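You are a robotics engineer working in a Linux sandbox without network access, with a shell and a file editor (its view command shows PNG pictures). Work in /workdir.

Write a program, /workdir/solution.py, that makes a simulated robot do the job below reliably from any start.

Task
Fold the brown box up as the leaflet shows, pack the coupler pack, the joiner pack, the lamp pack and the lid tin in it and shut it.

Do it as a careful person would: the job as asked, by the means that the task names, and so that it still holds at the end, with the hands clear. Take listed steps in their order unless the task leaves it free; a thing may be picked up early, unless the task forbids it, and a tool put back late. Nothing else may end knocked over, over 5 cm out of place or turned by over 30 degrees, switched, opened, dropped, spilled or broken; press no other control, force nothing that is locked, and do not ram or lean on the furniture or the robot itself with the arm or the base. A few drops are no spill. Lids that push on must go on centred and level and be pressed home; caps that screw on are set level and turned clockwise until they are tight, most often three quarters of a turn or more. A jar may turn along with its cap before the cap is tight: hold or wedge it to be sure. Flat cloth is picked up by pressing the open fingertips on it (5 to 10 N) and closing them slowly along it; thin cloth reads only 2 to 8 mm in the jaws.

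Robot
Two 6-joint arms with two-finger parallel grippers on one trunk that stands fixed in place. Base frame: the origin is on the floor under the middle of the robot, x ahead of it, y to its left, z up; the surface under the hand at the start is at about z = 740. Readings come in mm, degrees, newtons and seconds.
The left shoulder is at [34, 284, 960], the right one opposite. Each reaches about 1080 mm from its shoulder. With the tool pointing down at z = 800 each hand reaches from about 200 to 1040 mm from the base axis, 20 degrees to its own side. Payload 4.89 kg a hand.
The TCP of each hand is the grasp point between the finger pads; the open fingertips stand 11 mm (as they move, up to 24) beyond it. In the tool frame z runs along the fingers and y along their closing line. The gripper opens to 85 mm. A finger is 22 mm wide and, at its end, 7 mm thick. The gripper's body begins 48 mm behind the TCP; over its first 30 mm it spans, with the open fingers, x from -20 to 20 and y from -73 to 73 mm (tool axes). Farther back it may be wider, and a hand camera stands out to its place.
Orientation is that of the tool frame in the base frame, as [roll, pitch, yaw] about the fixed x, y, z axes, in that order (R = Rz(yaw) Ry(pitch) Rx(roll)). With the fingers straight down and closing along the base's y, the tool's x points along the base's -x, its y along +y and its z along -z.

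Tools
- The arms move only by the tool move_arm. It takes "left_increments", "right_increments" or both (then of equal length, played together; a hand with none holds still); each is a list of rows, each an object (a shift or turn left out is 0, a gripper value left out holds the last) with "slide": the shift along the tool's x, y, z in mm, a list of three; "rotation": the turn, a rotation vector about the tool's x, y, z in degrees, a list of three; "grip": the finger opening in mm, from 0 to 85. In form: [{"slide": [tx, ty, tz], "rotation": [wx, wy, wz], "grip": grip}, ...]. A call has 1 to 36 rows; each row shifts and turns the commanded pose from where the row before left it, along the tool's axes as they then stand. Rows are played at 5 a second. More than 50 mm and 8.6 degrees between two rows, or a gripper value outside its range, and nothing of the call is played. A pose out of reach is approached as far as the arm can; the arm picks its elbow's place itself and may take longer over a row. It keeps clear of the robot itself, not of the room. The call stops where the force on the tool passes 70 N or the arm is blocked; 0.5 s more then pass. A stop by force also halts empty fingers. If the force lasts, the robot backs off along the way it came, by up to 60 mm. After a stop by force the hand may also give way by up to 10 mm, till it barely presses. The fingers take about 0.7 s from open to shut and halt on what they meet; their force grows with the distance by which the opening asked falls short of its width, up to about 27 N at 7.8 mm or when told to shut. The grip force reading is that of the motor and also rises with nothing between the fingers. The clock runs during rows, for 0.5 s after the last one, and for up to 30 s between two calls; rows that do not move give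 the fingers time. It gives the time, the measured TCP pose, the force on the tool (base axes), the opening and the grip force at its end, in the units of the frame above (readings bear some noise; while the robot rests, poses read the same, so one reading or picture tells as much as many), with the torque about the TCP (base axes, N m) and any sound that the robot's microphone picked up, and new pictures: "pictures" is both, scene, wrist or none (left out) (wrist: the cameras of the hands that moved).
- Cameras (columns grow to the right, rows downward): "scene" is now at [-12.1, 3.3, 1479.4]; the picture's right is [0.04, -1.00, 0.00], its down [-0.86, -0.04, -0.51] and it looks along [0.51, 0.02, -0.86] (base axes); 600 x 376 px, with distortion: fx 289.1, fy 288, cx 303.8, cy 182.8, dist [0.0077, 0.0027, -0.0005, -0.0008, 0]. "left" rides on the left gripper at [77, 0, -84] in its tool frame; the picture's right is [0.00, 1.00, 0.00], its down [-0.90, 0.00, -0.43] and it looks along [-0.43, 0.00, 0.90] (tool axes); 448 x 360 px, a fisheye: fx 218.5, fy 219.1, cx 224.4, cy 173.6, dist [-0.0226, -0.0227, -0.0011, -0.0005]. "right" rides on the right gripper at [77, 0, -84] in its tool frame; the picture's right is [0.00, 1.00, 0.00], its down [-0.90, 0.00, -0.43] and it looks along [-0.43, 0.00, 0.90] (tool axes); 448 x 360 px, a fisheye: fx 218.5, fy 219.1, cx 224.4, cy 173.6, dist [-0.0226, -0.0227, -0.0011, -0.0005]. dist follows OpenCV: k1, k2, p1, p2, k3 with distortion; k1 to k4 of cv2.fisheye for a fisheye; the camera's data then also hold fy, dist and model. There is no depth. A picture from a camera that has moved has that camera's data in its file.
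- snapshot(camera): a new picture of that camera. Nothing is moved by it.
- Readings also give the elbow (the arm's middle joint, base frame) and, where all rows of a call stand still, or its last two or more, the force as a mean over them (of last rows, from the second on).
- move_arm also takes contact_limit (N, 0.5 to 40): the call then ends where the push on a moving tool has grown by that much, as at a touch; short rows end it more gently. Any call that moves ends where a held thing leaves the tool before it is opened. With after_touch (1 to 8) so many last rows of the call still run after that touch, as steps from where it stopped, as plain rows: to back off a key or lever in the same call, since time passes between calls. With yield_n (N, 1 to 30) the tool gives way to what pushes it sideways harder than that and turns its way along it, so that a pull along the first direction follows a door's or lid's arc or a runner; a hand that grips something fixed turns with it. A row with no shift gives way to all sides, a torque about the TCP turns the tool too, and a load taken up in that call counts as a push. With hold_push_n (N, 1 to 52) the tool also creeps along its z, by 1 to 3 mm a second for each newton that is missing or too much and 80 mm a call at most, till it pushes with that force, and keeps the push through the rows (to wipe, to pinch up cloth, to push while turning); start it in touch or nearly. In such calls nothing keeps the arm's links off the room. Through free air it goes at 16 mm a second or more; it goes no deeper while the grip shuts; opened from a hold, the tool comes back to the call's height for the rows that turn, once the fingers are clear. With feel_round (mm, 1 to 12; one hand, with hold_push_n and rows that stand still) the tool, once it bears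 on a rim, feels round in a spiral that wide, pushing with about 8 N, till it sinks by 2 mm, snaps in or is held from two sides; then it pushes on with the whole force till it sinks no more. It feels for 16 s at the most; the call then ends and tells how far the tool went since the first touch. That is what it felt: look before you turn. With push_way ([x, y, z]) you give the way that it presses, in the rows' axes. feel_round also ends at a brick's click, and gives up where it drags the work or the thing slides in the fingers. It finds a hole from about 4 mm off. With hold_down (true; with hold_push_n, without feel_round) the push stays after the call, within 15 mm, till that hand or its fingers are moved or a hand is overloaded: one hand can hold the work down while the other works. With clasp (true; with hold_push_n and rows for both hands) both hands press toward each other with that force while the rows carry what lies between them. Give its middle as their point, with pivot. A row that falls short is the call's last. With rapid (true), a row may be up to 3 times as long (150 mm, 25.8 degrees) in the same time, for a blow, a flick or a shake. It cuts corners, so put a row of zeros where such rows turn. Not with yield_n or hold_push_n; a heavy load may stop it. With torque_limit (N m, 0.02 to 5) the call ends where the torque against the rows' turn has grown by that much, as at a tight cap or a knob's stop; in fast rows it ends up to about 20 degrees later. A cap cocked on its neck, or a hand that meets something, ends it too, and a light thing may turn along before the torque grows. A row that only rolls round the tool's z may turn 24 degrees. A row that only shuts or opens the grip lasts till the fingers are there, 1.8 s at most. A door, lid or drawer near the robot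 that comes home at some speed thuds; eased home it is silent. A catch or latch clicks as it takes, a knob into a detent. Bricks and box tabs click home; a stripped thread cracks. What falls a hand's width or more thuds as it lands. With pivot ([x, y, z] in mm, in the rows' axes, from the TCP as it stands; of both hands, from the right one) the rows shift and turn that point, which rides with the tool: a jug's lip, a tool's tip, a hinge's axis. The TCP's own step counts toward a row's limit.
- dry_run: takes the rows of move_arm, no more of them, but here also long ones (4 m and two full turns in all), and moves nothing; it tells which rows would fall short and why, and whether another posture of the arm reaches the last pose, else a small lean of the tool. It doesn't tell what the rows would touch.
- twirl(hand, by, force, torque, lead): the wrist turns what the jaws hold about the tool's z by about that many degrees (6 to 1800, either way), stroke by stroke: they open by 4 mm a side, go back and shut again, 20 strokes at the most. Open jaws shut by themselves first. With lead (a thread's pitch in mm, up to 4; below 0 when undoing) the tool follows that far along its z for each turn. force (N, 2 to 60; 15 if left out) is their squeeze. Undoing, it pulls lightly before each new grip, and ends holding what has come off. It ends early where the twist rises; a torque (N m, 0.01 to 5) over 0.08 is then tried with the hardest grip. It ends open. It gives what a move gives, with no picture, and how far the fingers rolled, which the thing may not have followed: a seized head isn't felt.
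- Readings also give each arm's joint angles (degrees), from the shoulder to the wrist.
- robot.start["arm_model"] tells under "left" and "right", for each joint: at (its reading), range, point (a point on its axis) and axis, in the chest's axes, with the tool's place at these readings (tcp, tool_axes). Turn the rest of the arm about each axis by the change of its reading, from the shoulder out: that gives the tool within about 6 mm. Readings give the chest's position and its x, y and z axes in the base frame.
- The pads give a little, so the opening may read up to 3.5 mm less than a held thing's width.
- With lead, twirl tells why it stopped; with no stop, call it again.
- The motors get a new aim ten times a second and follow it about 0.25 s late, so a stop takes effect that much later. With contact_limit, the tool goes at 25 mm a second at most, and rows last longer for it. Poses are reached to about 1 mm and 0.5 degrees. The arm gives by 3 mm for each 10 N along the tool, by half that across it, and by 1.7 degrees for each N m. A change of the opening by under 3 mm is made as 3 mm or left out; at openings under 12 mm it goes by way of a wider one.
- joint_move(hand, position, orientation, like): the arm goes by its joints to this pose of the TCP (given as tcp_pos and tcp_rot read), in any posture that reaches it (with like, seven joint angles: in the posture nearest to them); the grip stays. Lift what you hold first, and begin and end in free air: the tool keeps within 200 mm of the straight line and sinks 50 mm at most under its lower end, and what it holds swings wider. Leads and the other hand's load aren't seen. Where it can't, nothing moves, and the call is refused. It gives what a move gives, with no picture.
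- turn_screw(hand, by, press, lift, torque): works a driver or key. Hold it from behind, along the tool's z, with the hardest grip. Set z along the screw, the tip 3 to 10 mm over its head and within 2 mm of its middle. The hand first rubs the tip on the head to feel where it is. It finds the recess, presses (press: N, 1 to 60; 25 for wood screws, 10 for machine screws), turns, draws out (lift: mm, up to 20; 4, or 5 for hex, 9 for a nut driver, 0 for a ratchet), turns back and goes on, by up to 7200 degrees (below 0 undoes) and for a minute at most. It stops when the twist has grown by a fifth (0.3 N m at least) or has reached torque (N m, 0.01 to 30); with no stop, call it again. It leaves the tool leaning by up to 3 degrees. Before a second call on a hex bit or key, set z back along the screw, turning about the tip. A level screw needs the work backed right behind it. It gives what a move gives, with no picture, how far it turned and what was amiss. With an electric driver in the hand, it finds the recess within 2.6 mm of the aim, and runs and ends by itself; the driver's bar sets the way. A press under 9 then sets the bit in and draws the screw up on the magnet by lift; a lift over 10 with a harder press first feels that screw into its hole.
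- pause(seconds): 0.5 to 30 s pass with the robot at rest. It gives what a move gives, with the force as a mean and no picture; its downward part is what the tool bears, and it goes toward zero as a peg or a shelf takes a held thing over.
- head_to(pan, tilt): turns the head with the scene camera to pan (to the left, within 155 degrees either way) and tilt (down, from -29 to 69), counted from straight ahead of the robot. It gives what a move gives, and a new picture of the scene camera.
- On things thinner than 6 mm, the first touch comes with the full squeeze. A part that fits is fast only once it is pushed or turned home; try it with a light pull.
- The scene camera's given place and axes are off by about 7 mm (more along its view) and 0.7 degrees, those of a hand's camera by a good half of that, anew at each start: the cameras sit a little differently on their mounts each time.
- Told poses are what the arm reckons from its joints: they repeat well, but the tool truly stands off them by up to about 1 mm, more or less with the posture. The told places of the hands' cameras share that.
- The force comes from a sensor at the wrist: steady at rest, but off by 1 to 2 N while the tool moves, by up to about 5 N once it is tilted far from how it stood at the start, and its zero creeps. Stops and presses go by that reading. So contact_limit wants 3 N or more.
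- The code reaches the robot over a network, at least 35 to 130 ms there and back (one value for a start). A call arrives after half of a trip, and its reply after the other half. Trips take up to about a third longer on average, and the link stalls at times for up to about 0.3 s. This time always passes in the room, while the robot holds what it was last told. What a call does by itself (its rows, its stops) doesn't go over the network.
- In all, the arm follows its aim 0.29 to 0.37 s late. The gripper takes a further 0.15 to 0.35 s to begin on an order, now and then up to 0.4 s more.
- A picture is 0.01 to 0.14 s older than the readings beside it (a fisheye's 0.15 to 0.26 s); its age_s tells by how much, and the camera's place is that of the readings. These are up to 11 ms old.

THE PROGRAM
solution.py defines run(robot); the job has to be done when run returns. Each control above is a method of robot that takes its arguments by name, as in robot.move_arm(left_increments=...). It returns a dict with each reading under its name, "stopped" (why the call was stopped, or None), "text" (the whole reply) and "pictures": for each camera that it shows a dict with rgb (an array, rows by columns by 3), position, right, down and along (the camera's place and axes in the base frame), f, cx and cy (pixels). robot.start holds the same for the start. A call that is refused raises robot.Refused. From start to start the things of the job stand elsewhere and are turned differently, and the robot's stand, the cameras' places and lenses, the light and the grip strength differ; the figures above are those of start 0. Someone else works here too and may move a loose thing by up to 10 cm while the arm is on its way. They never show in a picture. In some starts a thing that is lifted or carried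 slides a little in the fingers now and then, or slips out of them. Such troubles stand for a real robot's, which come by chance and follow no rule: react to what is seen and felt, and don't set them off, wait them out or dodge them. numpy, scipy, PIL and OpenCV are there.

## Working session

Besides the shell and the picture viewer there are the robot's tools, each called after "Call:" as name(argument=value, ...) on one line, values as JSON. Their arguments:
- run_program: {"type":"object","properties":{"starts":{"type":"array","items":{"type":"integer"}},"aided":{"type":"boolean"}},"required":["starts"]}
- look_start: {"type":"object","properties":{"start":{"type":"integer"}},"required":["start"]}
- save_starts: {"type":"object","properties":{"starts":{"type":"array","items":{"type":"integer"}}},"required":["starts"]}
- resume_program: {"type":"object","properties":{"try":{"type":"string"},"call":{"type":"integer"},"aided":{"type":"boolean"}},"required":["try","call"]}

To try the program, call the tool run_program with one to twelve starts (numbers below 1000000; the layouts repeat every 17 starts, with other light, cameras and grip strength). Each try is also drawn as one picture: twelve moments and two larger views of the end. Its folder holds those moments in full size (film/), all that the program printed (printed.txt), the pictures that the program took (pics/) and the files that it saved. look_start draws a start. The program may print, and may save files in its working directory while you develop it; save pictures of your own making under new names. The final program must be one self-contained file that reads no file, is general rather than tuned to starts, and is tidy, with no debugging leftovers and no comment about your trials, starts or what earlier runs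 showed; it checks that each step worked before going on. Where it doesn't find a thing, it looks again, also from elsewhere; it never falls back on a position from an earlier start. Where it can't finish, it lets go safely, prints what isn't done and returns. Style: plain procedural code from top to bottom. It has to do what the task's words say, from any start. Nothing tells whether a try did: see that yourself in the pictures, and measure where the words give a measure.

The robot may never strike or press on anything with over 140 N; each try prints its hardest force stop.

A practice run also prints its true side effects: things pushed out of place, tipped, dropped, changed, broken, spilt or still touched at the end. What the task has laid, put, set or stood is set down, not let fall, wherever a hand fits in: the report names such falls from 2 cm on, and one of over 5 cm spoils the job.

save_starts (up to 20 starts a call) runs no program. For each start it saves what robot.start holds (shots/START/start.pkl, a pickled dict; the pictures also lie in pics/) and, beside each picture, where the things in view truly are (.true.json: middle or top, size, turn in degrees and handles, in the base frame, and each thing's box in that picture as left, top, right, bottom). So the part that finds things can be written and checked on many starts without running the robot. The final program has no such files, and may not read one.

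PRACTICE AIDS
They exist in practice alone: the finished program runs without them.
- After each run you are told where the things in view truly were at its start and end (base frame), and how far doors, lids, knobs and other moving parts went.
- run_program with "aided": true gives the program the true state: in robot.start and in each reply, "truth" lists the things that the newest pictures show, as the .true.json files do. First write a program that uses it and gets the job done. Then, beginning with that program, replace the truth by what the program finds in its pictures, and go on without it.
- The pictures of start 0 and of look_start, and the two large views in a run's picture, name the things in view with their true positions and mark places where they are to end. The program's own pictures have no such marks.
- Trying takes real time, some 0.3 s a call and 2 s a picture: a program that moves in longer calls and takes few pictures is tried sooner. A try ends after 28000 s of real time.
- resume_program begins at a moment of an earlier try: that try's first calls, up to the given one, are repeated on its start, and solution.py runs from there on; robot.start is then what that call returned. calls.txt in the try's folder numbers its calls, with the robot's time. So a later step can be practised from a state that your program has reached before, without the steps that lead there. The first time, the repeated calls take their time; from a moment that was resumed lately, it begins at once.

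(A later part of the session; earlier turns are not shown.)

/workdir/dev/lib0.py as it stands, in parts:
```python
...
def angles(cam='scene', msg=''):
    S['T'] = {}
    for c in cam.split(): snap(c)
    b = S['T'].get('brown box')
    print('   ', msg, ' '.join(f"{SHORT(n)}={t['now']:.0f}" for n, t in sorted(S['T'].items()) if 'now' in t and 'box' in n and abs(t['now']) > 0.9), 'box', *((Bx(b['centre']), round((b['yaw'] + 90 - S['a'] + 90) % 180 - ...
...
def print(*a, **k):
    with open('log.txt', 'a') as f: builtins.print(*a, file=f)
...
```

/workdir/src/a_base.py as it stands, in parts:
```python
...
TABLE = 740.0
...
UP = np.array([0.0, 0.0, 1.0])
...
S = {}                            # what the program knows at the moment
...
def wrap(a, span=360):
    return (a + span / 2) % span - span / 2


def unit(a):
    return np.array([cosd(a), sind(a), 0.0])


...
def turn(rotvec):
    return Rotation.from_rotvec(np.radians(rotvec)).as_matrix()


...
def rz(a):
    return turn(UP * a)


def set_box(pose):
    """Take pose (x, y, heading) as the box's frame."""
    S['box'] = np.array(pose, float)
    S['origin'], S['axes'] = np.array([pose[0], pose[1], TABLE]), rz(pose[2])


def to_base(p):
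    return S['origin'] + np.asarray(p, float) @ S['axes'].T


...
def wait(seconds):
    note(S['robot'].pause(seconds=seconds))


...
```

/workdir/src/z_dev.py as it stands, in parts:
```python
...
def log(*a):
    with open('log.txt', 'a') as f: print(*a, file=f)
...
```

View /workdir/v/m.png

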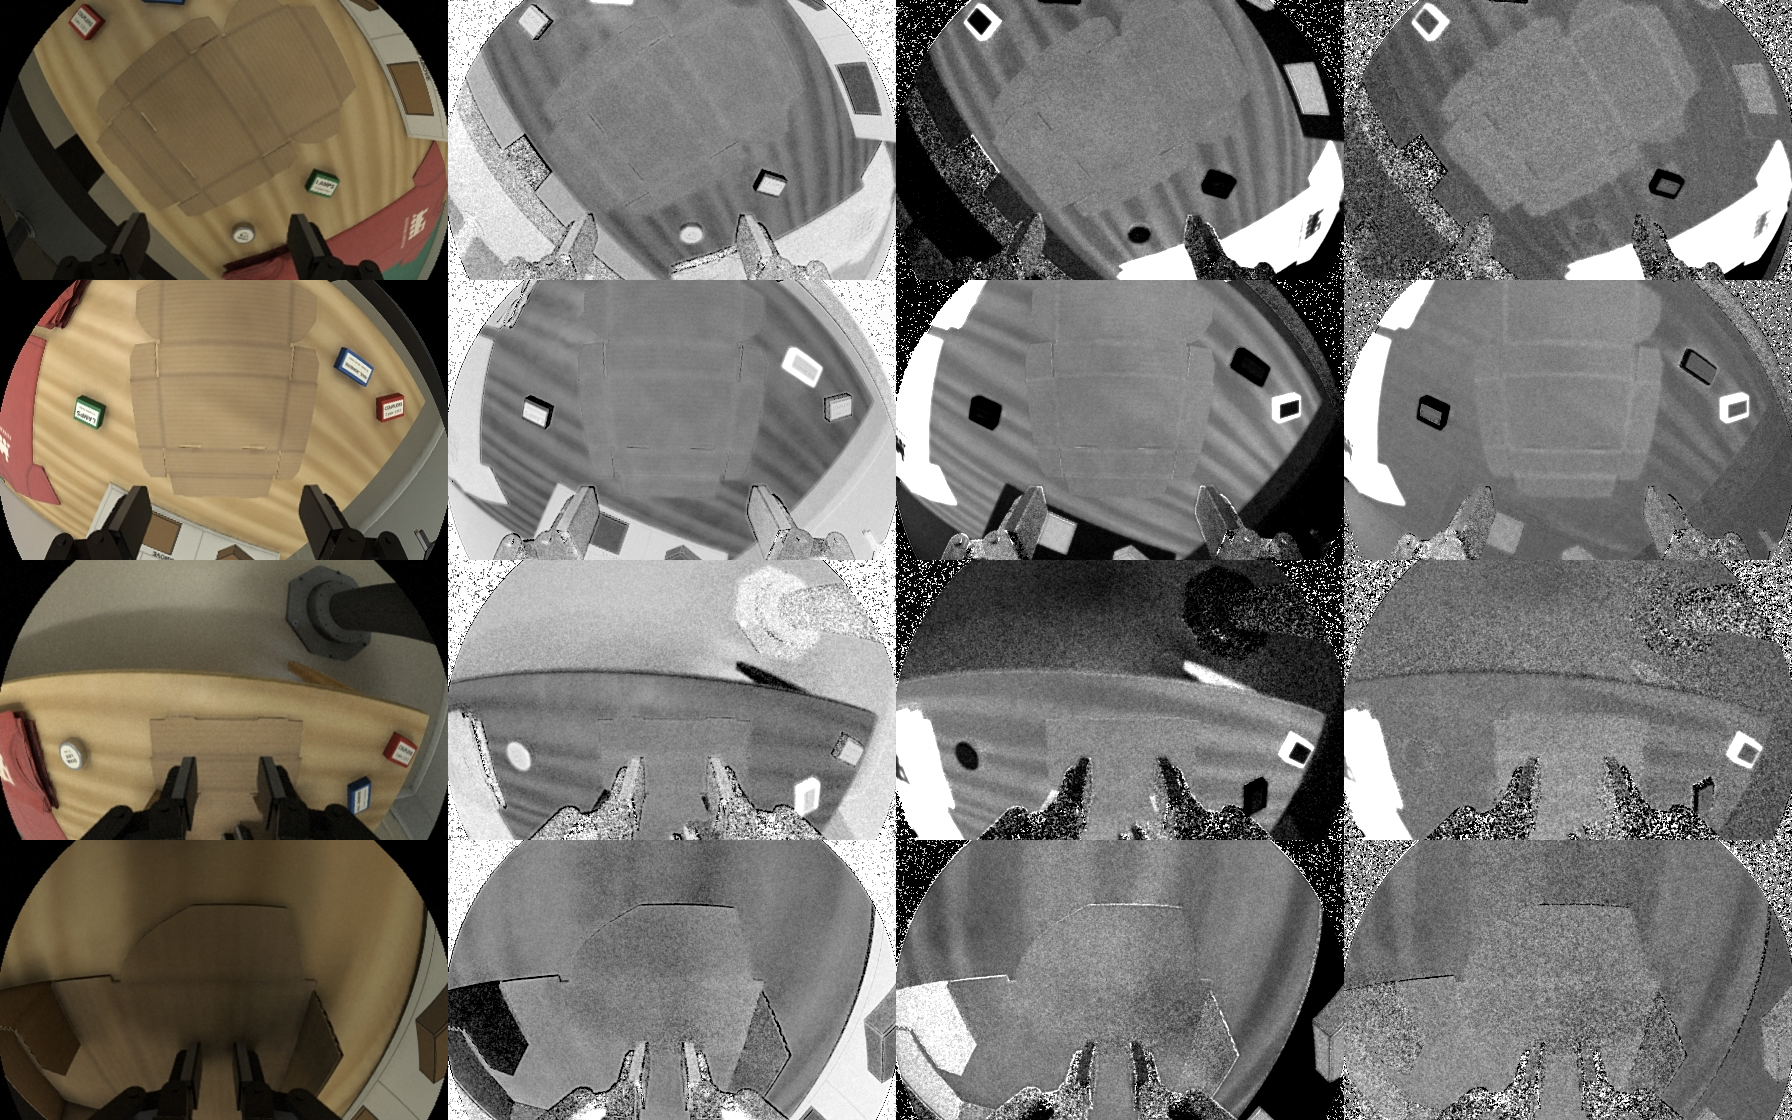

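```bash
cd /workdir && cat > src/b_see.py <<'EOF'


# ---------------------------------------------------------------- cameras

def as_view(picture, camera):
    """A picture with its logarithmic brightness and two colour ratios."""
    log_rgb = np.log(picture['rgb'].astype(np.float32) + 3)
    tones = np.dstack([log_rgb[..., 1], log_rgb[..., 0] - log_rgb[..., 1], log_rgb[..., 2] - log_rgb[..., 1]])
    return dict(picture, camera=camera, tones=tones, smooth=cv2.GaussianBlur(tones, (0, 0), 1.2))


def look(*cameras):
    wait(0.5)
    return [as_view(S['robot'].snapshot(camera=camera)['pictures'][camera], camera) for camera in cameras]


def eye(view, mount=None):
    """A camera's true place and axes: those told, corrected by how it was found to sit on its mount."""
    mount = S['mount'][view['camera']] if mount is None else mount
    axes = np.column_stack([view['right'], view['down'], view['along']])
    return view['position'] + axes @ mount[:3], axes @ turn(mount[3:])


def project(view, points, mount=None):
    """Pixels of points given in the base frame; what the camera can't see comes out far off the picture."""
    place, axes = eye(view, mount)
    x, y, z = np.moveaxis((points - place) @ axes, -1, 0)
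    k = view['dist']
    if view['model'] == 'fisheye':
        r = np.hypot(x, y) + 1e-9
        t = np.arctan2(r, z)
        scale = np.where(t < 1.04, t * np.polyval([k[3], k[2], k[1], k[0], 1], t * t), 50) / r
        a, b = x * scale, y * scale
    else:
        x, y = np.clip(x / np.maximum(z, 1), -2, 2), np.clip(y / np.maximum(z, 1), -2, 2)
        r2 = x * x + y * y
        scale = np.polyval([k[4], k[1], k[0], 1], r2)
        a = x * scale + 2 * k[2] * x * y + k[3] * (r2 + 2 * x * x)
        b = y * scale + 2 * k[3] * x * y + k[2] * (r2 + 2 * y * y)
    return np.stack([view['cx'] + view['f'] * a, view['cy'] + view['fy'] * b], -1)


def sample(image, pixels):
    """An image's values at a two-dimensional array of pixels; nan off the picture."""
    pixels = pixels.astype(np.float32)
    return cv2.remap(image, pixels[..., 0], pixels[..., 1], cv2.INTER_LINEAR,
                     borderMode=cv2.BORDER_CONSTANT, borderValue=[np.nan] * 4)


def plane(centre, half, cell, height=0.0):
    """A square grid of points level with the table, in the base frame: x by row, y by column."""
    steps = np.arange(-half, half + cell / 2, cell)
    x, y = np.meshgrid(centre[0] + steps, centre[1] + steps, indexing='ij')
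    return np.dstack([x, y, np.full_like(x, TABLE + height)])


def wood_tones(view):
    """The table top's brightness and colour in this picture."""
    tones = sample(view['smooth'], project(view, plane(S['origin'], 320, 8))).reshape(-1, 3)
    tones = tones[(tones[:, 1] > 0) & (tones[:, 1] < 0.4) & (tones[:, 2] < -0.2) & (tones[:, 0] > 3.4)]
    return np.median(tones, 0) if len(tones) > 20 else np.array([4.9, 0.17, -0.4])


def card_image(view):
    """How much like card, as against wood, each pixel is; nan where it is neither. This mix of colours hides the grain."""
    if 'card' not in view:
        wood = wood_tones(view)
        light, red, blue = np.moveaxis(view['smooth'] - wood, -1, 0)
        brown = (light > -1.5) & (red > -0.11) & (red < 0.3) & (blue > -0.5) & (blue < 0.22)
        brown = ndimage.binary_erosion(ndimage.binary_closing(brown, iterations=1), iterations=1)
        view['card'] = np.where(brown, (view['tones'] - wood) @ np.float32([-0.5, 2, 1]), np.nan).astype(np.float32)
    return view['card']


# ---------------------------------------------------------------- finding the box

def mirrored(half):
    return half + [(u, -v) for u, v in half[::-1]]


def blank_panels():
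    """The flat blank's panels: the one each hangs on, a point of its crease, the way it points and its outline."""
    panels = {
        'floor': (None, (0, 0), 0, mirrored([(-59.3, 91.5), (59.3, 91.5)])),
        'front': ('floor', (-59.3, 0), 180, mirrored([(-104.3, 91.5), (-59.3, 91.5)])),
        'top': ('front', (-104.3, 0), 180, mirrored([(-111, 87), (-104.3, 87)])),
        'inner': ('top', (-111, 0), 180, mirrored([(-152, 87), (-111, 87)])),
        'back': ('floor', (59.3, 0), 0, mirrored([(59.3, 91.5), (104.3, 91.5)])),
        'lid': ('back', (104.3, 0), 0, mirrored([(104.3, 87.5), (212.4, 87.5)])),
        'flap': ('lid', (212.4, 0), 0, mirrored([(212.4, 87), (248.6, 72)])),
    }
    for s in (1, -1):
        def side_of(outline):
            return [(u, v * s) for u, v in outline]
        panels['side', s] = ('floor', (0, 91.5 * s), 90 * s, side_of([(-55.7, 91.5), (-55.7, 136.5), (55.7, 136.5), (55.7, 91.5)]))
        panels['wing', s] = ('lid', (0, 87.5 * s), 90 * s, side_of([(109, 87.5), (125, 110), (155, 123), (191, 123), (204, 87.5)]))
        panels['ear', s, -1] = (('side', s), (-55.7, 0), 180, side_of([(-55.7, 93.5), (-55.7, 135), (-100, 135), (-113, 125), (-113, 100), (-100, 93.5)]))
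        panels['ear', s, 1] = (('side', s), (55.7, 0), 0, side_of([(55.7, 93.5), (55.7, 135), (96, 135), (109, 125), (109, 100), (96, 93.5)]))
        panels['tab', s] = ('inner', (-152, 0), 180, side_of([(-152, 31), (-152, 67), (-155, 67), (-155, 31)]))
    return panels


def slabs(angles):
    """The corners of each panel's two faces in the box's frame, with the creases folded by these angles."""
    frames, corners = {None: (np.eye(3), np.zeros(3))}, {}
    for name, (parent, hinge, out, outline) in blank_panels().items():
        R, t = frames[parent]
        fold, hinge = turn(np.cross(unit(out), UP) * angles.get(name, 0)), np.array([*hinge, 1.5])
        R, t = frames[name] = R @ fold, t + R @ (hinge - fold @ hinge)
        corners[name] = np.array([(u, v, z) for z in (0, 3) for u, v in outline]) @ R.T + t
    return corners


def placed(points, box):
    return points @ rz(box[2]).T + [box[0], box[1], TABLE]


def shadows(view, box, angles):
    """Each panel as this camera sees it against the table: its outline there, and the corners that make it, in the box's frame."""
    lamp = (eye(view)[0] - [box[0], box[1], TABLE]) @ rz(box[2])
    outlines = []
    for corners in slabs(angles).values():
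        flat = lamp[:2] + (corners[:, :2] - lamp[:2]) * lamp[2] / np.maximum(lamp[2] - corners[:, 2:], 10)
        order = cv2.convexHull(flat.astype(np.float32), returnPoints=False)[:, 0]
        outlines.append((flat[order], corners[order]))
    return outlines


def silhouette(view, box, angles):
    """Short pieces of the box's outline as this camera sees it, each as five points in a row; and the ways out from them."""
    outlines, pieces, marks, ways = shadows(view, box, angles), [], [], []
    for flat, corners in outlines:
        for a, b, p, q in zip(flat, np.roll(flat, -1, 0), corners, np.roll(corners, -1, 0)):
            count = int(np.linalg.norm(q - p) / 11)
            out = np.array([b[1] - a[1], a[0] - b[0], 0]) / max(np.linalg.norm(b - a), 1e-6)
            for k in (np.arange(count * 5).reshape(-1, 5, 1) + 1) / (count * 5 + 1):
                pieces.append(p + k * (q - p))
                marks.append(a + k[2] * (b - a))
                ways.append(out)
    pieces, marks, ways = np.array(pieces), np.array(marks), np.array(ways)
    free = np.ones(len(pieces), bool)
    for flat, _ in outlines:
        edge = np.roll(flat, -1, 0) - flat
        for reach in (1.0, 6.0):
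            to = (marks + reach * ways[:, :2])[:, None] - flat
            free &= ~(edge[:, 0] * to[..., 1] > edge[:, 1] * to[..., 0]).all(1)
    return pieces[free], ways[free]


def match_edges(view, box, angles, reach):
    """Look across each piece of the outline, up to `reach` mm either way, for the step from card to wood.

    Returns the pieces' middles, the picture's normals there, and where along these the steps are."""
    pieces, ways = silhouette(view, box, angles)
    pixels = project(view, placed(pieces, box))
    along = pixels[:, 4] - pixels[:, 0]
    normal = along[:, ::-1] * [1, -1] / np.maximum(np.linalg.norm(along, axis=1), 1e-6)[:, None]
    scale = ((project(view, placed(pieces[:, 2] + ways, box)) - pixels[:, 2]) * normal).sum(1)
    normal *= np.sign(scale)[:, None]
    limit = np.clip(np.abs(scale) * reach, 2.5, 16)
    steps = np.arange(-20, 20.1, 0.5)
    spots = pixels[:, :, None] + normal[:, None, None] * steps[:, None]
    profile = sample(card_image(view), spots.reshape(len(pieces), -1, 2)).reshape(len(pieces), 5, -1).mean(1)
    fall = -ndimage.gaussian_filter1d(profile, 2.0, axis=1, order=1, truncate=2.5) * 5
    seen = np.isfinite(fall[:, len(steps) // 2]) & (np.abs(scale) > 0.15)
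    fall = np.nan_to_num(fall)
    nearness = np.where(np.abs(steps) <= limit[:, None], 1 - 0.4 * (steps / limit[:, None]) ** 2, 0)
    peaks = fall * (fall == ndimage.maximum_filter1d(fall, 3, axis=1))
    best = np.clip(np.argmax(peaks * nearness, 1), 1, len(steps) - 2)
    before, peak, after = (fall[np.arange(len(pieces)), best + j] for j in (-1, 0, 1))
    shift = steps[best] + 0.25 * np.clip((before - after) / np.minimum(before - 2 * peak + after, -1e-6), -1, 1)
    found = seen & (peak > 0.06) & (np.abs(shift) <= limit)
    return {'points': pieces[found, 2], 'normal': normal[found], 'seen': seen.sum(),
            'goal': (pixels[found, 2] * normal[found]).sum(1) + shift[found]}


def fit_box(views, box, angles, calibrate=False):
    """Fit the box's outline to the pictures, and with `calibrate` the cameras' mounts too.

    Returns the box's pose and the share of its visible outline that was found where it should be."""
    cameras = sorted({view['camera'] for view in views}) if calibrate else []
    start = np.concatenate([box] + [S['mount'][camera] for camera in cameras])
    expected = np.concatenate([box, np.zeros(6 * len(cameras))])
    spread = np.array([6, 6, 3] + [4, 4, 4, 0.5, 0.5, 0.5] * len(cameras))

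    def errors(x):
        mounts = dict(zip(cameras, x[3:].reshape(-1, 6)))
        return np.concatenate([(project(view, placed(e['points'], x[:3]), mounts.get(view['camera'])) * e['normal']).sum(1) - e['goal']
                               for view, e in zip(views, edges)])

    x = start
    for reach, slack in [(10, 2.5), (6, 1.2), (3, 0.7), (2, 0.5)]:
        edges = [match_edges(view, x[:3], angles, reach) for view in views]
        x = least_squares(lambda y: np.concatenate([errors(y), 0.7 * (y - expected) / spread]), x,
                          loss='cauchy', f_scale=slack, x_scale=spread, max_nfev=15).x
        S['mount'].update(zip(cameras, x[3:].reshape(-1, 6)))
    return x[:3], (np.abs(errors(x)) < 1.2).sum() / max(sum(e['seen'] for e in edges), 30)


def search_box(views, angles, centre, reach, headings):
    """The rough pose in which the box's outline matches the pictures best, within `reach` mm of a place."""
    cell, half = 3.0, 300
    grid = plane(centre, 3 * round(reach / 3) + half, cell)
    slopes = []
    for view in views:
        card = sample(card_image(view), project(view, grid))
        known = np.isfinite(card).astype(np.float32)
        card = cv2.GaussianBlur(np.nan_to_num(card), (0, 0), 1) / np.maximum(cv2.GaussianBlur(known, (0, 0), 1), 1e-3)
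        slope = np.dstack(np.gradient(card)) * cv2.erode(known, None)[..., None]
        slopes.append((slope / (np.linalg.norm(slope, axis=2, keepdims=True) + 0.025)).astype(np.float32))
    best = (-np.inf, None)
    for heading in headings:
        score = 0
        for view, slope in zip(views, slopes):
            shape = np.zeros((201, 201), np.float32)
            for flat, _ in shadows(view, (centre[0], centre[1], heading), angles):
                cells = (flat @ rz(heading)[:2, :2].T + half) / cell
                cv2.fillConvexPoly(shape, np.int32(np.clip(cells[:, ::-1], -2000, 2000) * 16), 1, shift=4)
            score = score + cv2.matchTemplate(slope, np.dstack(np.gradient(cv2.GaussianBlur(shape, (0, 0), 1.2))), cv2.TM_CCORR)
        i, j = np.unravel_index(np.argmax(score), score.shape)
        best = max(best, (score[i, j], (*grid[i + 100, j + 100, :2], wrap(heading))))
    return np.array(best[1])
EOF
cat > dev/vis.py <<'EOF'
import pickle, glob, sys, time
exec(open('/workdir/src/a_base.py').read()); exec(open('/workdir/src/b_see.py').read())
np.set_printoptions(precision=2, suppress=True, linewidth=200)
def reset():
    S['mount'] = {c: np.zeros(6) for c in ('left', 'right', 'scene')}; set_box((480, 0, 0))
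def load(f):
    d = pickle.load(open(f, 'rb')); d['views'] = {c: as_view(p, c) for c, p in d['pics'].items()}
    b = d['T'].get('brown box')
    d['true'] = np.array([b['centre'][0], b['centre'][1], d['box'][2] + wrap(b['yaw'] + 90 - d['box'][2], 180)]) if b else None
    return d
def overlay(view, box, angles, zoom=2):
    im = cv2.resize(view['rgb'], None, fx=zoom, fy=zoom, interpolation=cv2.INTER_CUBIC)
    bad = cv2.resize(np.isnan(card_image(view)).astype(np.uint8), None, fx=zoom, fy=zoom, interpolation=cv2.INTER_NEAREST) > 0
    im[bad] = im[bad] // 2 + np.uint8([0, 0, 60])
    pieces, _ = silhouette(view, box, angles)
    for p in project(view, placed(pieces[:, 2], box)):
        if abs(p).max() < 2000: cv2.circle(im, tuple(np.int32(((p + .5) * zoom - .5) * 16)), 20, (255, 0, 0), -1, cv2.LINE_AA, 4)
    e = match_edges(view, box, angles, 2)
    px = project(view, placed(e['points'], box)); px = px + e['normal'] * (e['goal'] - (px * e['normal']).sum(1))[:, None]
    for p in px: cv2.circle(im, tuple(np.int32(((p + .5) * zoom - .5) * 16)), 20, (0, 255, 0), -1, cv2.LINE_AA, 4)
    return im
def survey_of(run):
    reset(); ds = [load(f) for f in sorted(glob.glob(f'/workdir/runs/{run}/d*_cal.pkl'))]
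    st = load(f'/workdir/runs/{run}/d01_start.pkl')
    box = search_box([st['views']['scene']], {}, (520, 0), 300, range(0, 360, 4)); set_box(box); b0 = box
    views = [v for d in ds for v in d['views'].values()]
    box = search_box(views, {}, box, 30, box[2] + np.arange(-6, 7, 2)); b1 = box
    for _ in range(2): box, q = fit_box(views, box, {}, True)
    set_box(box); t = st['true']
    print(run, 'scene', b0 - t, 'coarse', b1 - t, 'fit', box - t, round(q, 2), S['mount']['left'], S['mount']['right'])
    return views, box
EOF
cat > /tmp/t.py <<'EOF'
exec(open('/workdir/dev/vis.py').read())
for run in ('048_start0', '048_start4', '043_start2', '048_start1'):
    t = time.time(); views, box = survey_of(run); print(time.time() - t)
u, v = np.meshgrid(np.arange(-170, 265, 0.25), np.arange(150, -20, -0.25))
acc = []
for w in views:
    for s in (1, -1):
        P = to_base(np.dstack([u, v * s, np.full_like(u, 3)]))
        acc.append(sample(w['tones'], project(w, P)) - wood_tones(w))
m = np.nanmedian(acc, 0); im = np.clip((m[..., 0] + 0.45) * 400, 0, 255).astype(np.uint8); im = cv2.cvtColor(im, cv2.COLOR_GRAY2BGR)
for name, c in slabs({}).items():
    for p in c[:len(c) // 2]: cv2.circle(im, (int((p[0] + 170) * 4), int((150 - p[1]) * 4)), 2, (0, 0, 255), -1)
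for x in range(-160, 261, 20): cv2.putText(im, str(x), ((x + 170) * 4 - 10, 675), 0, 0.4, (255, 0, 0)); cv2.line(im, ((x + 170) * 4, 0), ((x + 170) * 4, 12), (255, 0, 0))
cv2.imwrite('/workdir/v/m.png', im)
EOF
python3 /tmp/t.py 2>&1 | grep -v Warn
```

```text
048_start0 scene [ 12. -14.   0.] coarse [ 0. -2.  0.] fit [-0.21 -0.22 -0.25] 0.81 [ 4.58 -0.98 -4.69  0.39 -0.01 -0.1 ] [ 0.04  2.04  0.5   0.21 -0.01  0.06]
4.63540244102478
048_start4 scene [-21.  -3.  -1.] coarse [ 0. -3.  1.] fit [-0.1  -0.63  0.42] 0.72 [ 5.95  1.15 -3.12  0.14  0.38 -0.05] [-1.33  2.78  5.85  0.06  0.06  0.25]
5.25173807144165
043_start2 scene [7. 3. 0.] coarse [-2.  0.  0.] fit [ 0.21 -0.33 -0.15] 0.78 [-0.79  2.85  6.14  0.14 -0.3  -0.02] [-3.86 -0.66  5.26 -0.05 -0.15 -0.13]
5.178636312484741
048_start1 scene [  3. -10.   0.] coarse [ 3. -1.  0.] fit [1.83 1.13 0.57] 0.7 [  3.17  -2.92 -10.23   0.25  -0.31  -0.1 ] [ 0.23  1.41  3.54 -0.35  0.14  0.02]
5.7047648429870605
```

View /workdir/v/m.png

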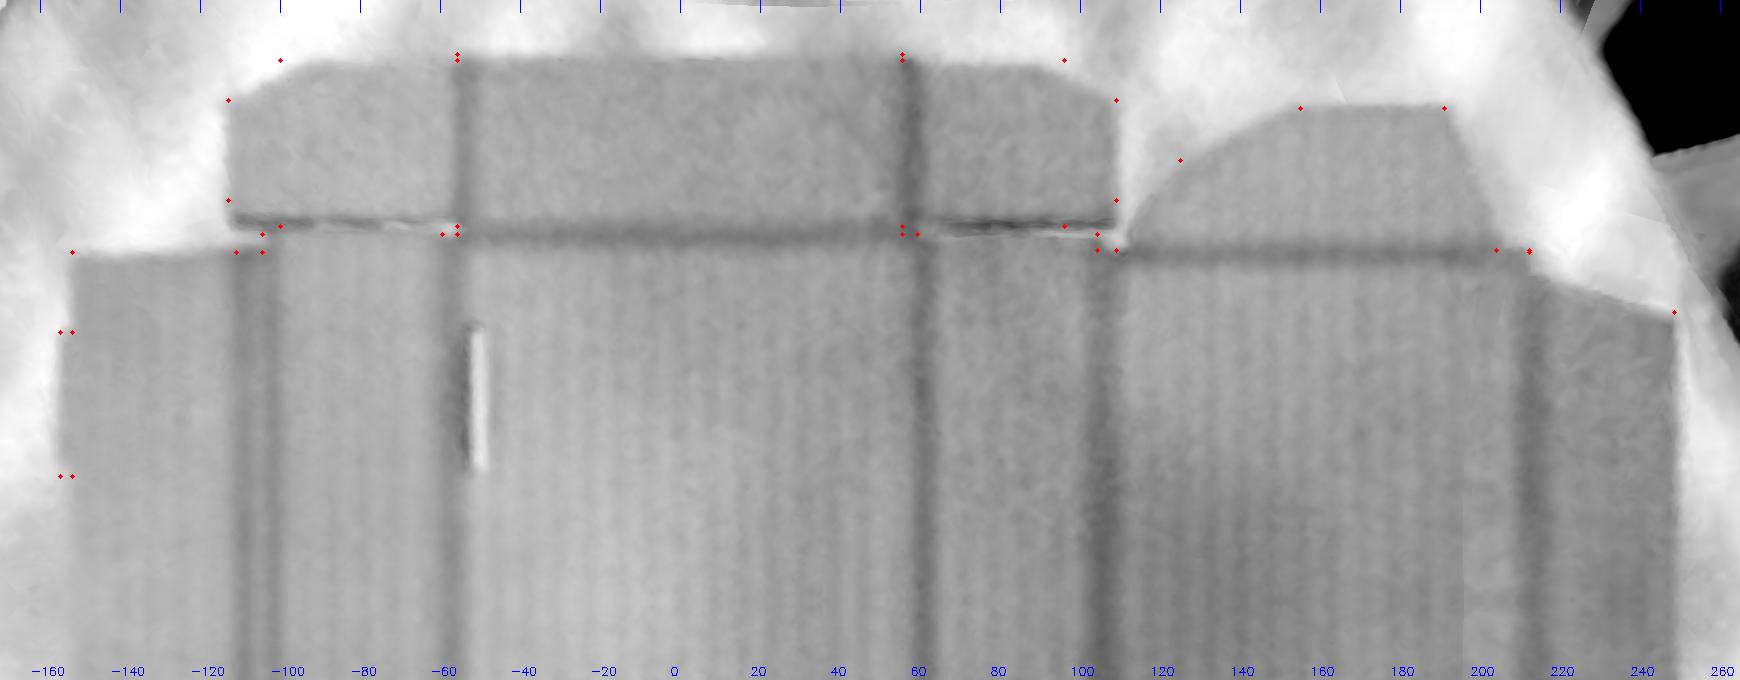

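```bash
cd /workdir && cat > /tmp/t.py <<'EOF'
import json, glob, numpy as np, collections
acc = collections.defaultdict(list); sz = {}
for k in range(17):
    T = {}
    for f in glob.glob(f'/workdir/shots/{k}/pics/*.true.json'):
        d = json.load(open(f)); d = d if isinstance(d, list) else d.get('things', d)
        for t in d: T[t['name']] = t
    b = T.get('brown box')
    if not b: continue
    if k == 0: print(b, T['brown box left side'], T['lid tin'], sep='\n')
    h = np.radians(b['yaw'] + 90); R = np.array([[np.cos(h), np.sin(h)], [-np.sin(h), np.cos(h)]])
    for n, t in T.items():
        if n.startswith('brown box '):
            n2 = n.replace('left ', '').replace('right ', '')
            p = R @ (np.array(t['centre'][:2]) - b['centre'][:2]); acc[n2].append([p[0], abs(p[1])]); sz[n2] = t.get('size')
for n, a in acc.items(): print(n, np.mean(a, 0).round(1), len(a), sz[n])
EOF
python3 /tmp/t.py; grep -h "catch" runs/048_start*/log.txt | cut -c1-60 | sed -n '1,2p;10,11p;18,19p'
```

```text
{'name': 'brown box', 'centre': [433.0, -70.0, 741.0], 'size': [183.0, 118.0, 3.0], 'yaw': -86.0, 'tilt': 0, 'foot_top_z': [740.0, 743.0], 'box': [47, 43, 141, 125]}
{'name': 'brown box left side', 'centre': [426.0, 44.0, 741.0], 'moves': 'turns', 'axis': [1.0, 0.07, 0.0], 'pivot': [427.0, 21.0, 741.0], 'now': 0.0, 'shut_open': [90.0, 0.0], 'box': [115, 39, 161, 106]}
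{'name': 'lid tin', 'centre': [400.0, -284.0, 749.0], 'size': [45.0, 45.0, 18.0], 'yaw': 128.0, 'tilt': 0, 'foot_top_z': [740.0, 758.0], 'box': [20, 78, 39, 104]}
[57] catch 1 2 edge off -0.5 | l [  0.3 147.    0.4] F[ 0.8 
[108] catch 0 2 edge off -0.2 | r [  -0.1 -147.3    0.6] F[ 
[109] catch 0 1 edge off -0.1 | r [  0.4 147.4   0.5] F[ 2.1
[248] catch 0 1 edge off 1.5 | l [-164.5    0.7    0.5] F[-1
[114] catch 0 2 edge off -0.2 | l [  0.  147.3   0.5] F[ 1.6
[252] catch 0 2 edge off 1.3 | r [-164.3   -0.2    0.6] F[-1Traceback (most recent call last):
  File "/tmp/t.py", line 15, in <module>
    p = R @ (np.array(t['centre'][:2]) - b['centre'][:2]); acc[n2].append([p[0], abs(p[1])]); sz[n2] = t.get('size')
                      ~^^^^^^^^^^
KeyError: 'centre'
```

```bash
cd /workdir && ls -la . src dev && cat src/a_base.py
```

```text
.:
total 72
drwxr-xr-x 10 agent agent  4096 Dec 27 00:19 .
drwxr-xr-x 22 root  root   4096 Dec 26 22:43 ..
drwxr-xr-x  2 agent agent  4096 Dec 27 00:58 __pycache__
drwxr-xr-x  2 agent agent  4096 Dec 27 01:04 dev
drwxr-xr-x  2 agent agent  4096 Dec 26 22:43 pics
drwxr-xr-x 58 agent agent  4096 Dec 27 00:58 runs
drwxr-xr-x 19 agent agent  4096 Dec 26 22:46 shots
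-rw-r--r--  1 agent agent 30628 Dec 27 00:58 solution.py
drwxr-xr-x  2 agent agent  4096 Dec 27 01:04 src
drwxr-xr-x  3 agent agent  4096 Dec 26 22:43 start0
drwxr-xr-x  2 agent agent  4096 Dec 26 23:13 v

dev:
total 76
drwxr-xr-x  2 agent agent 4096 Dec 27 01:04 .
drwxr-xr-x 10 agent agent 4096 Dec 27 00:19 ..
-rwxr-xr-x  1 agent agent  143 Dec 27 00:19 build.sh
-rw-r--r--  1 agent agent  984 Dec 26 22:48 cam.py
-rw-r--r--  1 agent agent  629 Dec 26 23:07 crop.py
-rw-r--r--  1 agent agent 1822 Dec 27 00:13 e.py
-rw-r--r--  1 agent agent 1813 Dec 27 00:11 e0.py
-rw-r--r--  1 agent agent 1197 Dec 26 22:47 e1.py
-rw-r--r--  1 agent agent 1515 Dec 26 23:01 e2.py
-rw-r--r--  1 agent agent  613 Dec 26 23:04 e3.py
-rwxr-xr-x  1 agent agent  146 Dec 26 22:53 last.sh
-rw-r--r--  1 agent agent  431 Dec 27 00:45 lastpics.py
-rw-r--r--  1 agent agent 6632 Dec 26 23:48 lib0.py
-rwxr-xr-x  1 agent agent  112 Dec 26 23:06 mk.sh
-rw-r--r--  1 agent agent  513 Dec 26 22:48 mont.py
-rw-r--r--  1 agent agent 7871 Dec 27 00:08 steps.py
-rw-r--r--  1 agent agent 2044 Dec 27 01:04 vis.py

src:
total 72
drwxr-xr-x  2 agent agent  4096 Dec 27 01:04 .
drwxr-xr-x 10 agent agent  4096 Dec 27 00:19 ..
-rw-r--r--  1 agent agent  9452 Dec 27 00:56 a_base.py
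-rw-r--r--  1 agent agent 11993 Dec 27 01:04 b_see.py
-rw-r--r--  1 agent agent  1970 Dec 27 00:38 b_truth.py
-rw-r--r--  1 agent agent 13639 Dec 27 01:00 c_fold.py
-rw-r--r--  1 agent agent  1772 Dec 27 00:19 d_pack.py
-rw-r--r--  1 agent agent  1828 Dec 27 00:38 e_job.py
-rw-r--r--  1 agent agent   402 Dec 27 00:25 r_resume.py
-rw-r--r--  1 agent agent   113 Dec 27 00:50 x.py
-rw-r--r--  1 agent agent  1362 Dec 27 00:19 z_dev.py
"""Fold the mailer box from its flat blank, pack four small things in it and shut it.

Lengths are in mm and angles in degrees. Most places are given in the box's own frame: its origin lies on the
table under the middle of the box's floor, u points toward the lid, v to the left of that and z up.
"""
import cv2
import numpy as np
from scipy import ndimage
from scipy.optimize import least_squares
from scipy.spatial.transform import Rotation

TABLE = 740.0
SAFE = 115.0                      # fingertips travel at this height over the table
UP = np.array([0.0, 0.0, 1.0])
DOWN = np.diag([-1.0, 1.0, -1.0])
SHOULDER = {'left': np.array([34.0, 284.0]), 'right': np.array([34.0, -284.0])}
HANDS = ('left', 'right')

S = {}                            # what the program knows at the moment


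# ---------------------------------------------------------------- geometry

def sind(a):
    return np.sin(np.radians(a))


def cosd(a):
    return np.cos(np.radians(a))


def wrap(a, span=360):
    return (a + span / 2) % span - span / 2


def unit(a):
    return np.array([cosd(a), sind(a), 0.0])


def bearing(d):
    return np.degrees(np.arctan2(d[1], d[0]))


def turn(rotvec):
    return Rotation.from_rotvec(np.radians(rotvec)).as_matrix()


def turn_of(R):
    return np.degrees(Rotation.from_matrix(R).as_rotvec())


def rz(a):
    return turn(UP * a)


def set_box(pose):
    """Take pose (x, y, heading) as the box's frame."""
    S['box'] = np.array(pose, float)
    S['origin'], S['axes'] = np.array([pose[0], pose[1], TABLE]), rz(pose[2])


def to_base(p):
    return S['origin'] + np.asarray(p, float) @ S['axes'].T


def to_box(p):
    return (np.asarray(p, float) - S['origin']) @ S['axes']


def tool(camera, toward=0, lean=0):
    """Fingers down, the hand's camera on the side `camera`, the hand's body leaning to the side `toward`."""
    return turn(unit(toward + 90) * lean) @ rz(camera - 180) @ DOWN


def finger_reach(opening):
    """How far the fingertips stand beyond the TCP."""
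    return float(np.interp(opening, [0, 20, 40, 60, 75, 85], [23.9, 23.9, 22.3, 18.8, 14.6, 11.0]))


def other(hand):
    return 'left' if hand == 'right' else 'right'


# ---------------------------------------------------------------- arms

def note(reply):
    S['reply'] = reply
    S['clicks'] += sum(line.count('click') for line in reply['text'].splitlines() if 'heard' in line)
    return reply


def pose(hand):
    R = Rotation.from_euler('xyz', S['reply'][hand + '_tcp_rot'], degrees=True).as_matrix()
    return np.array(S['reply'][hand + '_tcp_pos'], float), R


def width(hand):
    return S['reply'][hand + '_width']


def tip(hand):
    p, R = pose(hand)
    return to_box(p + R[:, 2] * finger_reach(width(hand)))


def force(hand):
    return np.array(S['reply'][hand + '_contact_force']) @ S['axes']


def aim_from_reading(hand):
    """Reckon the pose that the arm is aiming at from where it stands and how far it gives under its load."""
    p, R = pose(hand)
    load = np.array(S['reply'][hand + '_contact_force'])
    if np.linalg.norm(load) > 2.5:
        p = p - R @ (np.array([0.15, 0.15, 0.3]) * (load @ R))
    S['aim'][hand] = (p, R)


def wrist_and_lean(hand, p, R):
    """Split an orientation into the camera's bearing, counted so that the wrist never has to pass its stop, and a lean."""
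    axis = np.cross(UP, -R[:, 2])
    lean = axis * np.degrees(np.arccos(np.clip(-R[2, 2], -1, 1))) / max(np.linalg.norm(axis), 1e-9)
    stop = bearing((p - 250 * R[:, 2])[:2] - SHOULDER[hand])
    return stop + (bearing((turn(-lean) @ R)[:, 0]) - stop) % 360, lean


def wrist_room(hand, place, R):
    """How many degrees the wrist has left before its stop, in a pose given in the box's frame."""
    p, R = to_base(place), S['axes'] @ R
    stop = bearing((p - 250 * R[:, 2])[:2] - SHOULDER[hand])
    return abs(wrap(wrist_and_lean(hand, p, R)[0] - stop))


def facing(hand, place, camera, toward=0, lean=0):
    """The orientation asked for, or the same with the camera on the far side where the wrist can't take it."""
    R = tool(camera, toward, lean)
    return R if wrist_room(hand, place, R) > 25 else tool(camera + 180, toward, lean)


def rows_along(hand, path, step):
    """Rows for move_arm along a path of (fingertip place, orientation, opening) in the box's frame."""
    p0, R0 = S['aim'][hand]
    rows = []
    for place, R, opening in path:
        R1 = S['axes'] @ R
        p1 = to_base(place) - R1[:, 2] * finger_reach(opening)
        (a0, lean0), (a1, lean1) = wrist_and_lean(hand, p0, R0), wrist_and_lean(hand, p1, R1)
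        swing = np.hypot(a1 - a0, np.linalg.norm(lean1 - lean0))
        n = int(max(1, np.ceil(np.linalg.norm(p1 - p0) / step), np.ceil(swing / 7.5)))
        shift, opening0 = (p1 - p0) / n, S['opening'][hand]
        for k in np.arange(1, n + 1) / n:
            Rk = turn(lean0 + k * (lean1 - lean0)) @ rz(a0 + k * (a1 - a0) - 180) @ DOWN
            rows.append({'slide': (shift @ R0).tolist(), 'rotation': turn_of(R0.T @ Rk).tolist(),
                         'grip': float(opening0 + k * (opening - opening0))})
            R0 = Rk
        p0, S['opening'][hand] = p1, opening
    return rows


def follow_rows(hand, rows):
    """Keep track of the arm's aim through rows that it has played; in free air, readings correct the reckoning."""
    p, R = S['aim'][hand]
    for row in rows:
        p, R = p + R @ row.get('slide', [0, 0, 0]), R @ turn(row.get('rotation', [0, 0, 0]))
    if np.linalg.norm(force(hand)) < 1.8 and tip(hand)[2] > 6 or tip(hand)[2] > SAFE - 10 and np.linalg.norm(force(hand)) < 5:
        at, turned = pose(hand)
        off, askew = at - p, turn_of(R.T @ turned)
        p = p + off * (1 if np.linalg.norm(off) > 1.6 else 0.3)
        R = R @ turn(askew * (1 if np.linalg.norm(askew) > 0.7 else 0.3))
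    S['aim'][hand] = (p, R)


def play(rows, **options):
    """Play rows for one or both hands. Returns why the robot stopped, or None."""
    count = max(len(r) for r in rows.values())
    for first in range(0, count, 36):
        part = {hand: (r + [{}] * (count - len(r)))[first:first + 36] for hand, r in rows.items()}
        reply = note(S['robot'].move_arm(**{hand + '_increments': r for hand, r in part.items()}, **options))
        if reply['stopped']:
            if 'held thing' not in reply['stopped'] and 'changed by' not in reply['stopped']: say('!!', *rows)
            for hand in HANDS:
                aim_from_reading(hand)
            return reply['stopped']
        if 'short' in reply['text'] or 'reach' in reply['text']: log('   ~~', [l[:230] for l in reply['text'].splitlines() if 'short' in l or 'reach' in l])
        for hand, r in part.items():
            follow_rows(hand, r)
    return None


def move(hand, path, step=10, **options):
    return play({hand: rows_along(hand, path, step)}, **options)


def grip(hand, opening):
    S['opening'][hand] = opening
    return play({hand: [{'grip': opening}, {}]})


def wait(seconds):
    note(S['robot'].pause(seconds=seconds))


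def aimed(hand):
    """The fingertip place and orientation that the arm is aiming at, in the box's frame."""
    p, R = S['aim'][hand]
    return to_box(p + R[:, 2] * finger_reach(S['opening'][hand])), S['axes'].T @ R


def rise(hand, height=SAFE):
    place, R = aimed(hand)
    if place[2] < height - 1:
        for _ in range(3):
            if not move(hand, [((place[0], place[1], height), R, S['opening'][hand])], 25):
                break


def detour(hand, place):
    """A waypoint, if one is needed, that takes the hand round the other one on its way to a place."""
    start, (at, R) = aimed(hand)[0][:2], aimed(other(hand))
    body, way = (at - 150 * R[:, 2])[:2], place[:2] - start
    k = (body - start) @ way / max(way @ way, 1.0)
    off = start + k * way - body
    if not 0.1 < k < 0.9 or np.linalg.norm(off) > 210:
        return []
    return [body + off * 220 / max(np.linalg.norm(off), 1.0)]


def travel(hand, place, R, opening, within=4):
    """Go up, across and down to a place in free air, and make sure of getting there."""
    place = np.array(place, float)
    height = max(place[2], S['clear'])
    for _ in range(3):
        if np.linalg.norm(aimed(hand)[0][:2] - place[:2]) > 30:
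            rise(hand, S['clear'])
            path = [((u, v, height), R, opening) for u, v in detour(hand, place) + [place[:2]]]
            move(hand, path + [(place, R, opening)] * bool(height > place[2]), 35)
        else:
            move(hand, [((place[0], place[1], max(place[2], aimed(hand)[0][2])), R, opening), (place, R, opening)], 25)
        if np.linalg.norm(tip(hand) - place) < within:
            return
    raise RuntimeError(f'the {hand} hand could not reach its place')


def park(*hands):
    """Take hands out of the way, each to its own side, with their cameras looking at the box."""
    for hand in hands:
        side = 1 if hand == 'left' else -1
        place = to_box([np.clip(S['box'][0] - 20, 400, 520), S['box'][1] + 270 * side, TABLE + 190])
        out = bearing(place - [40, 0, 0])
        if np.linalg.norm(tip(hand) - place) > 25:
            travel(hand, place, tool(out, out, 30), 85, 40)


def bear_down(hand, newtons):
    """Press straight down, and keep pressing while the other hand works."""
    R = S['aim'][hand][1]
    play({hand: [{}] * 4}, hold_push_n=newtons, hold_down=True, push_way=(-R[2]).tolist())
    aim_from_reading(hand)
    S['aim'][hand] = (S['aim'][hand][0], R)
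```

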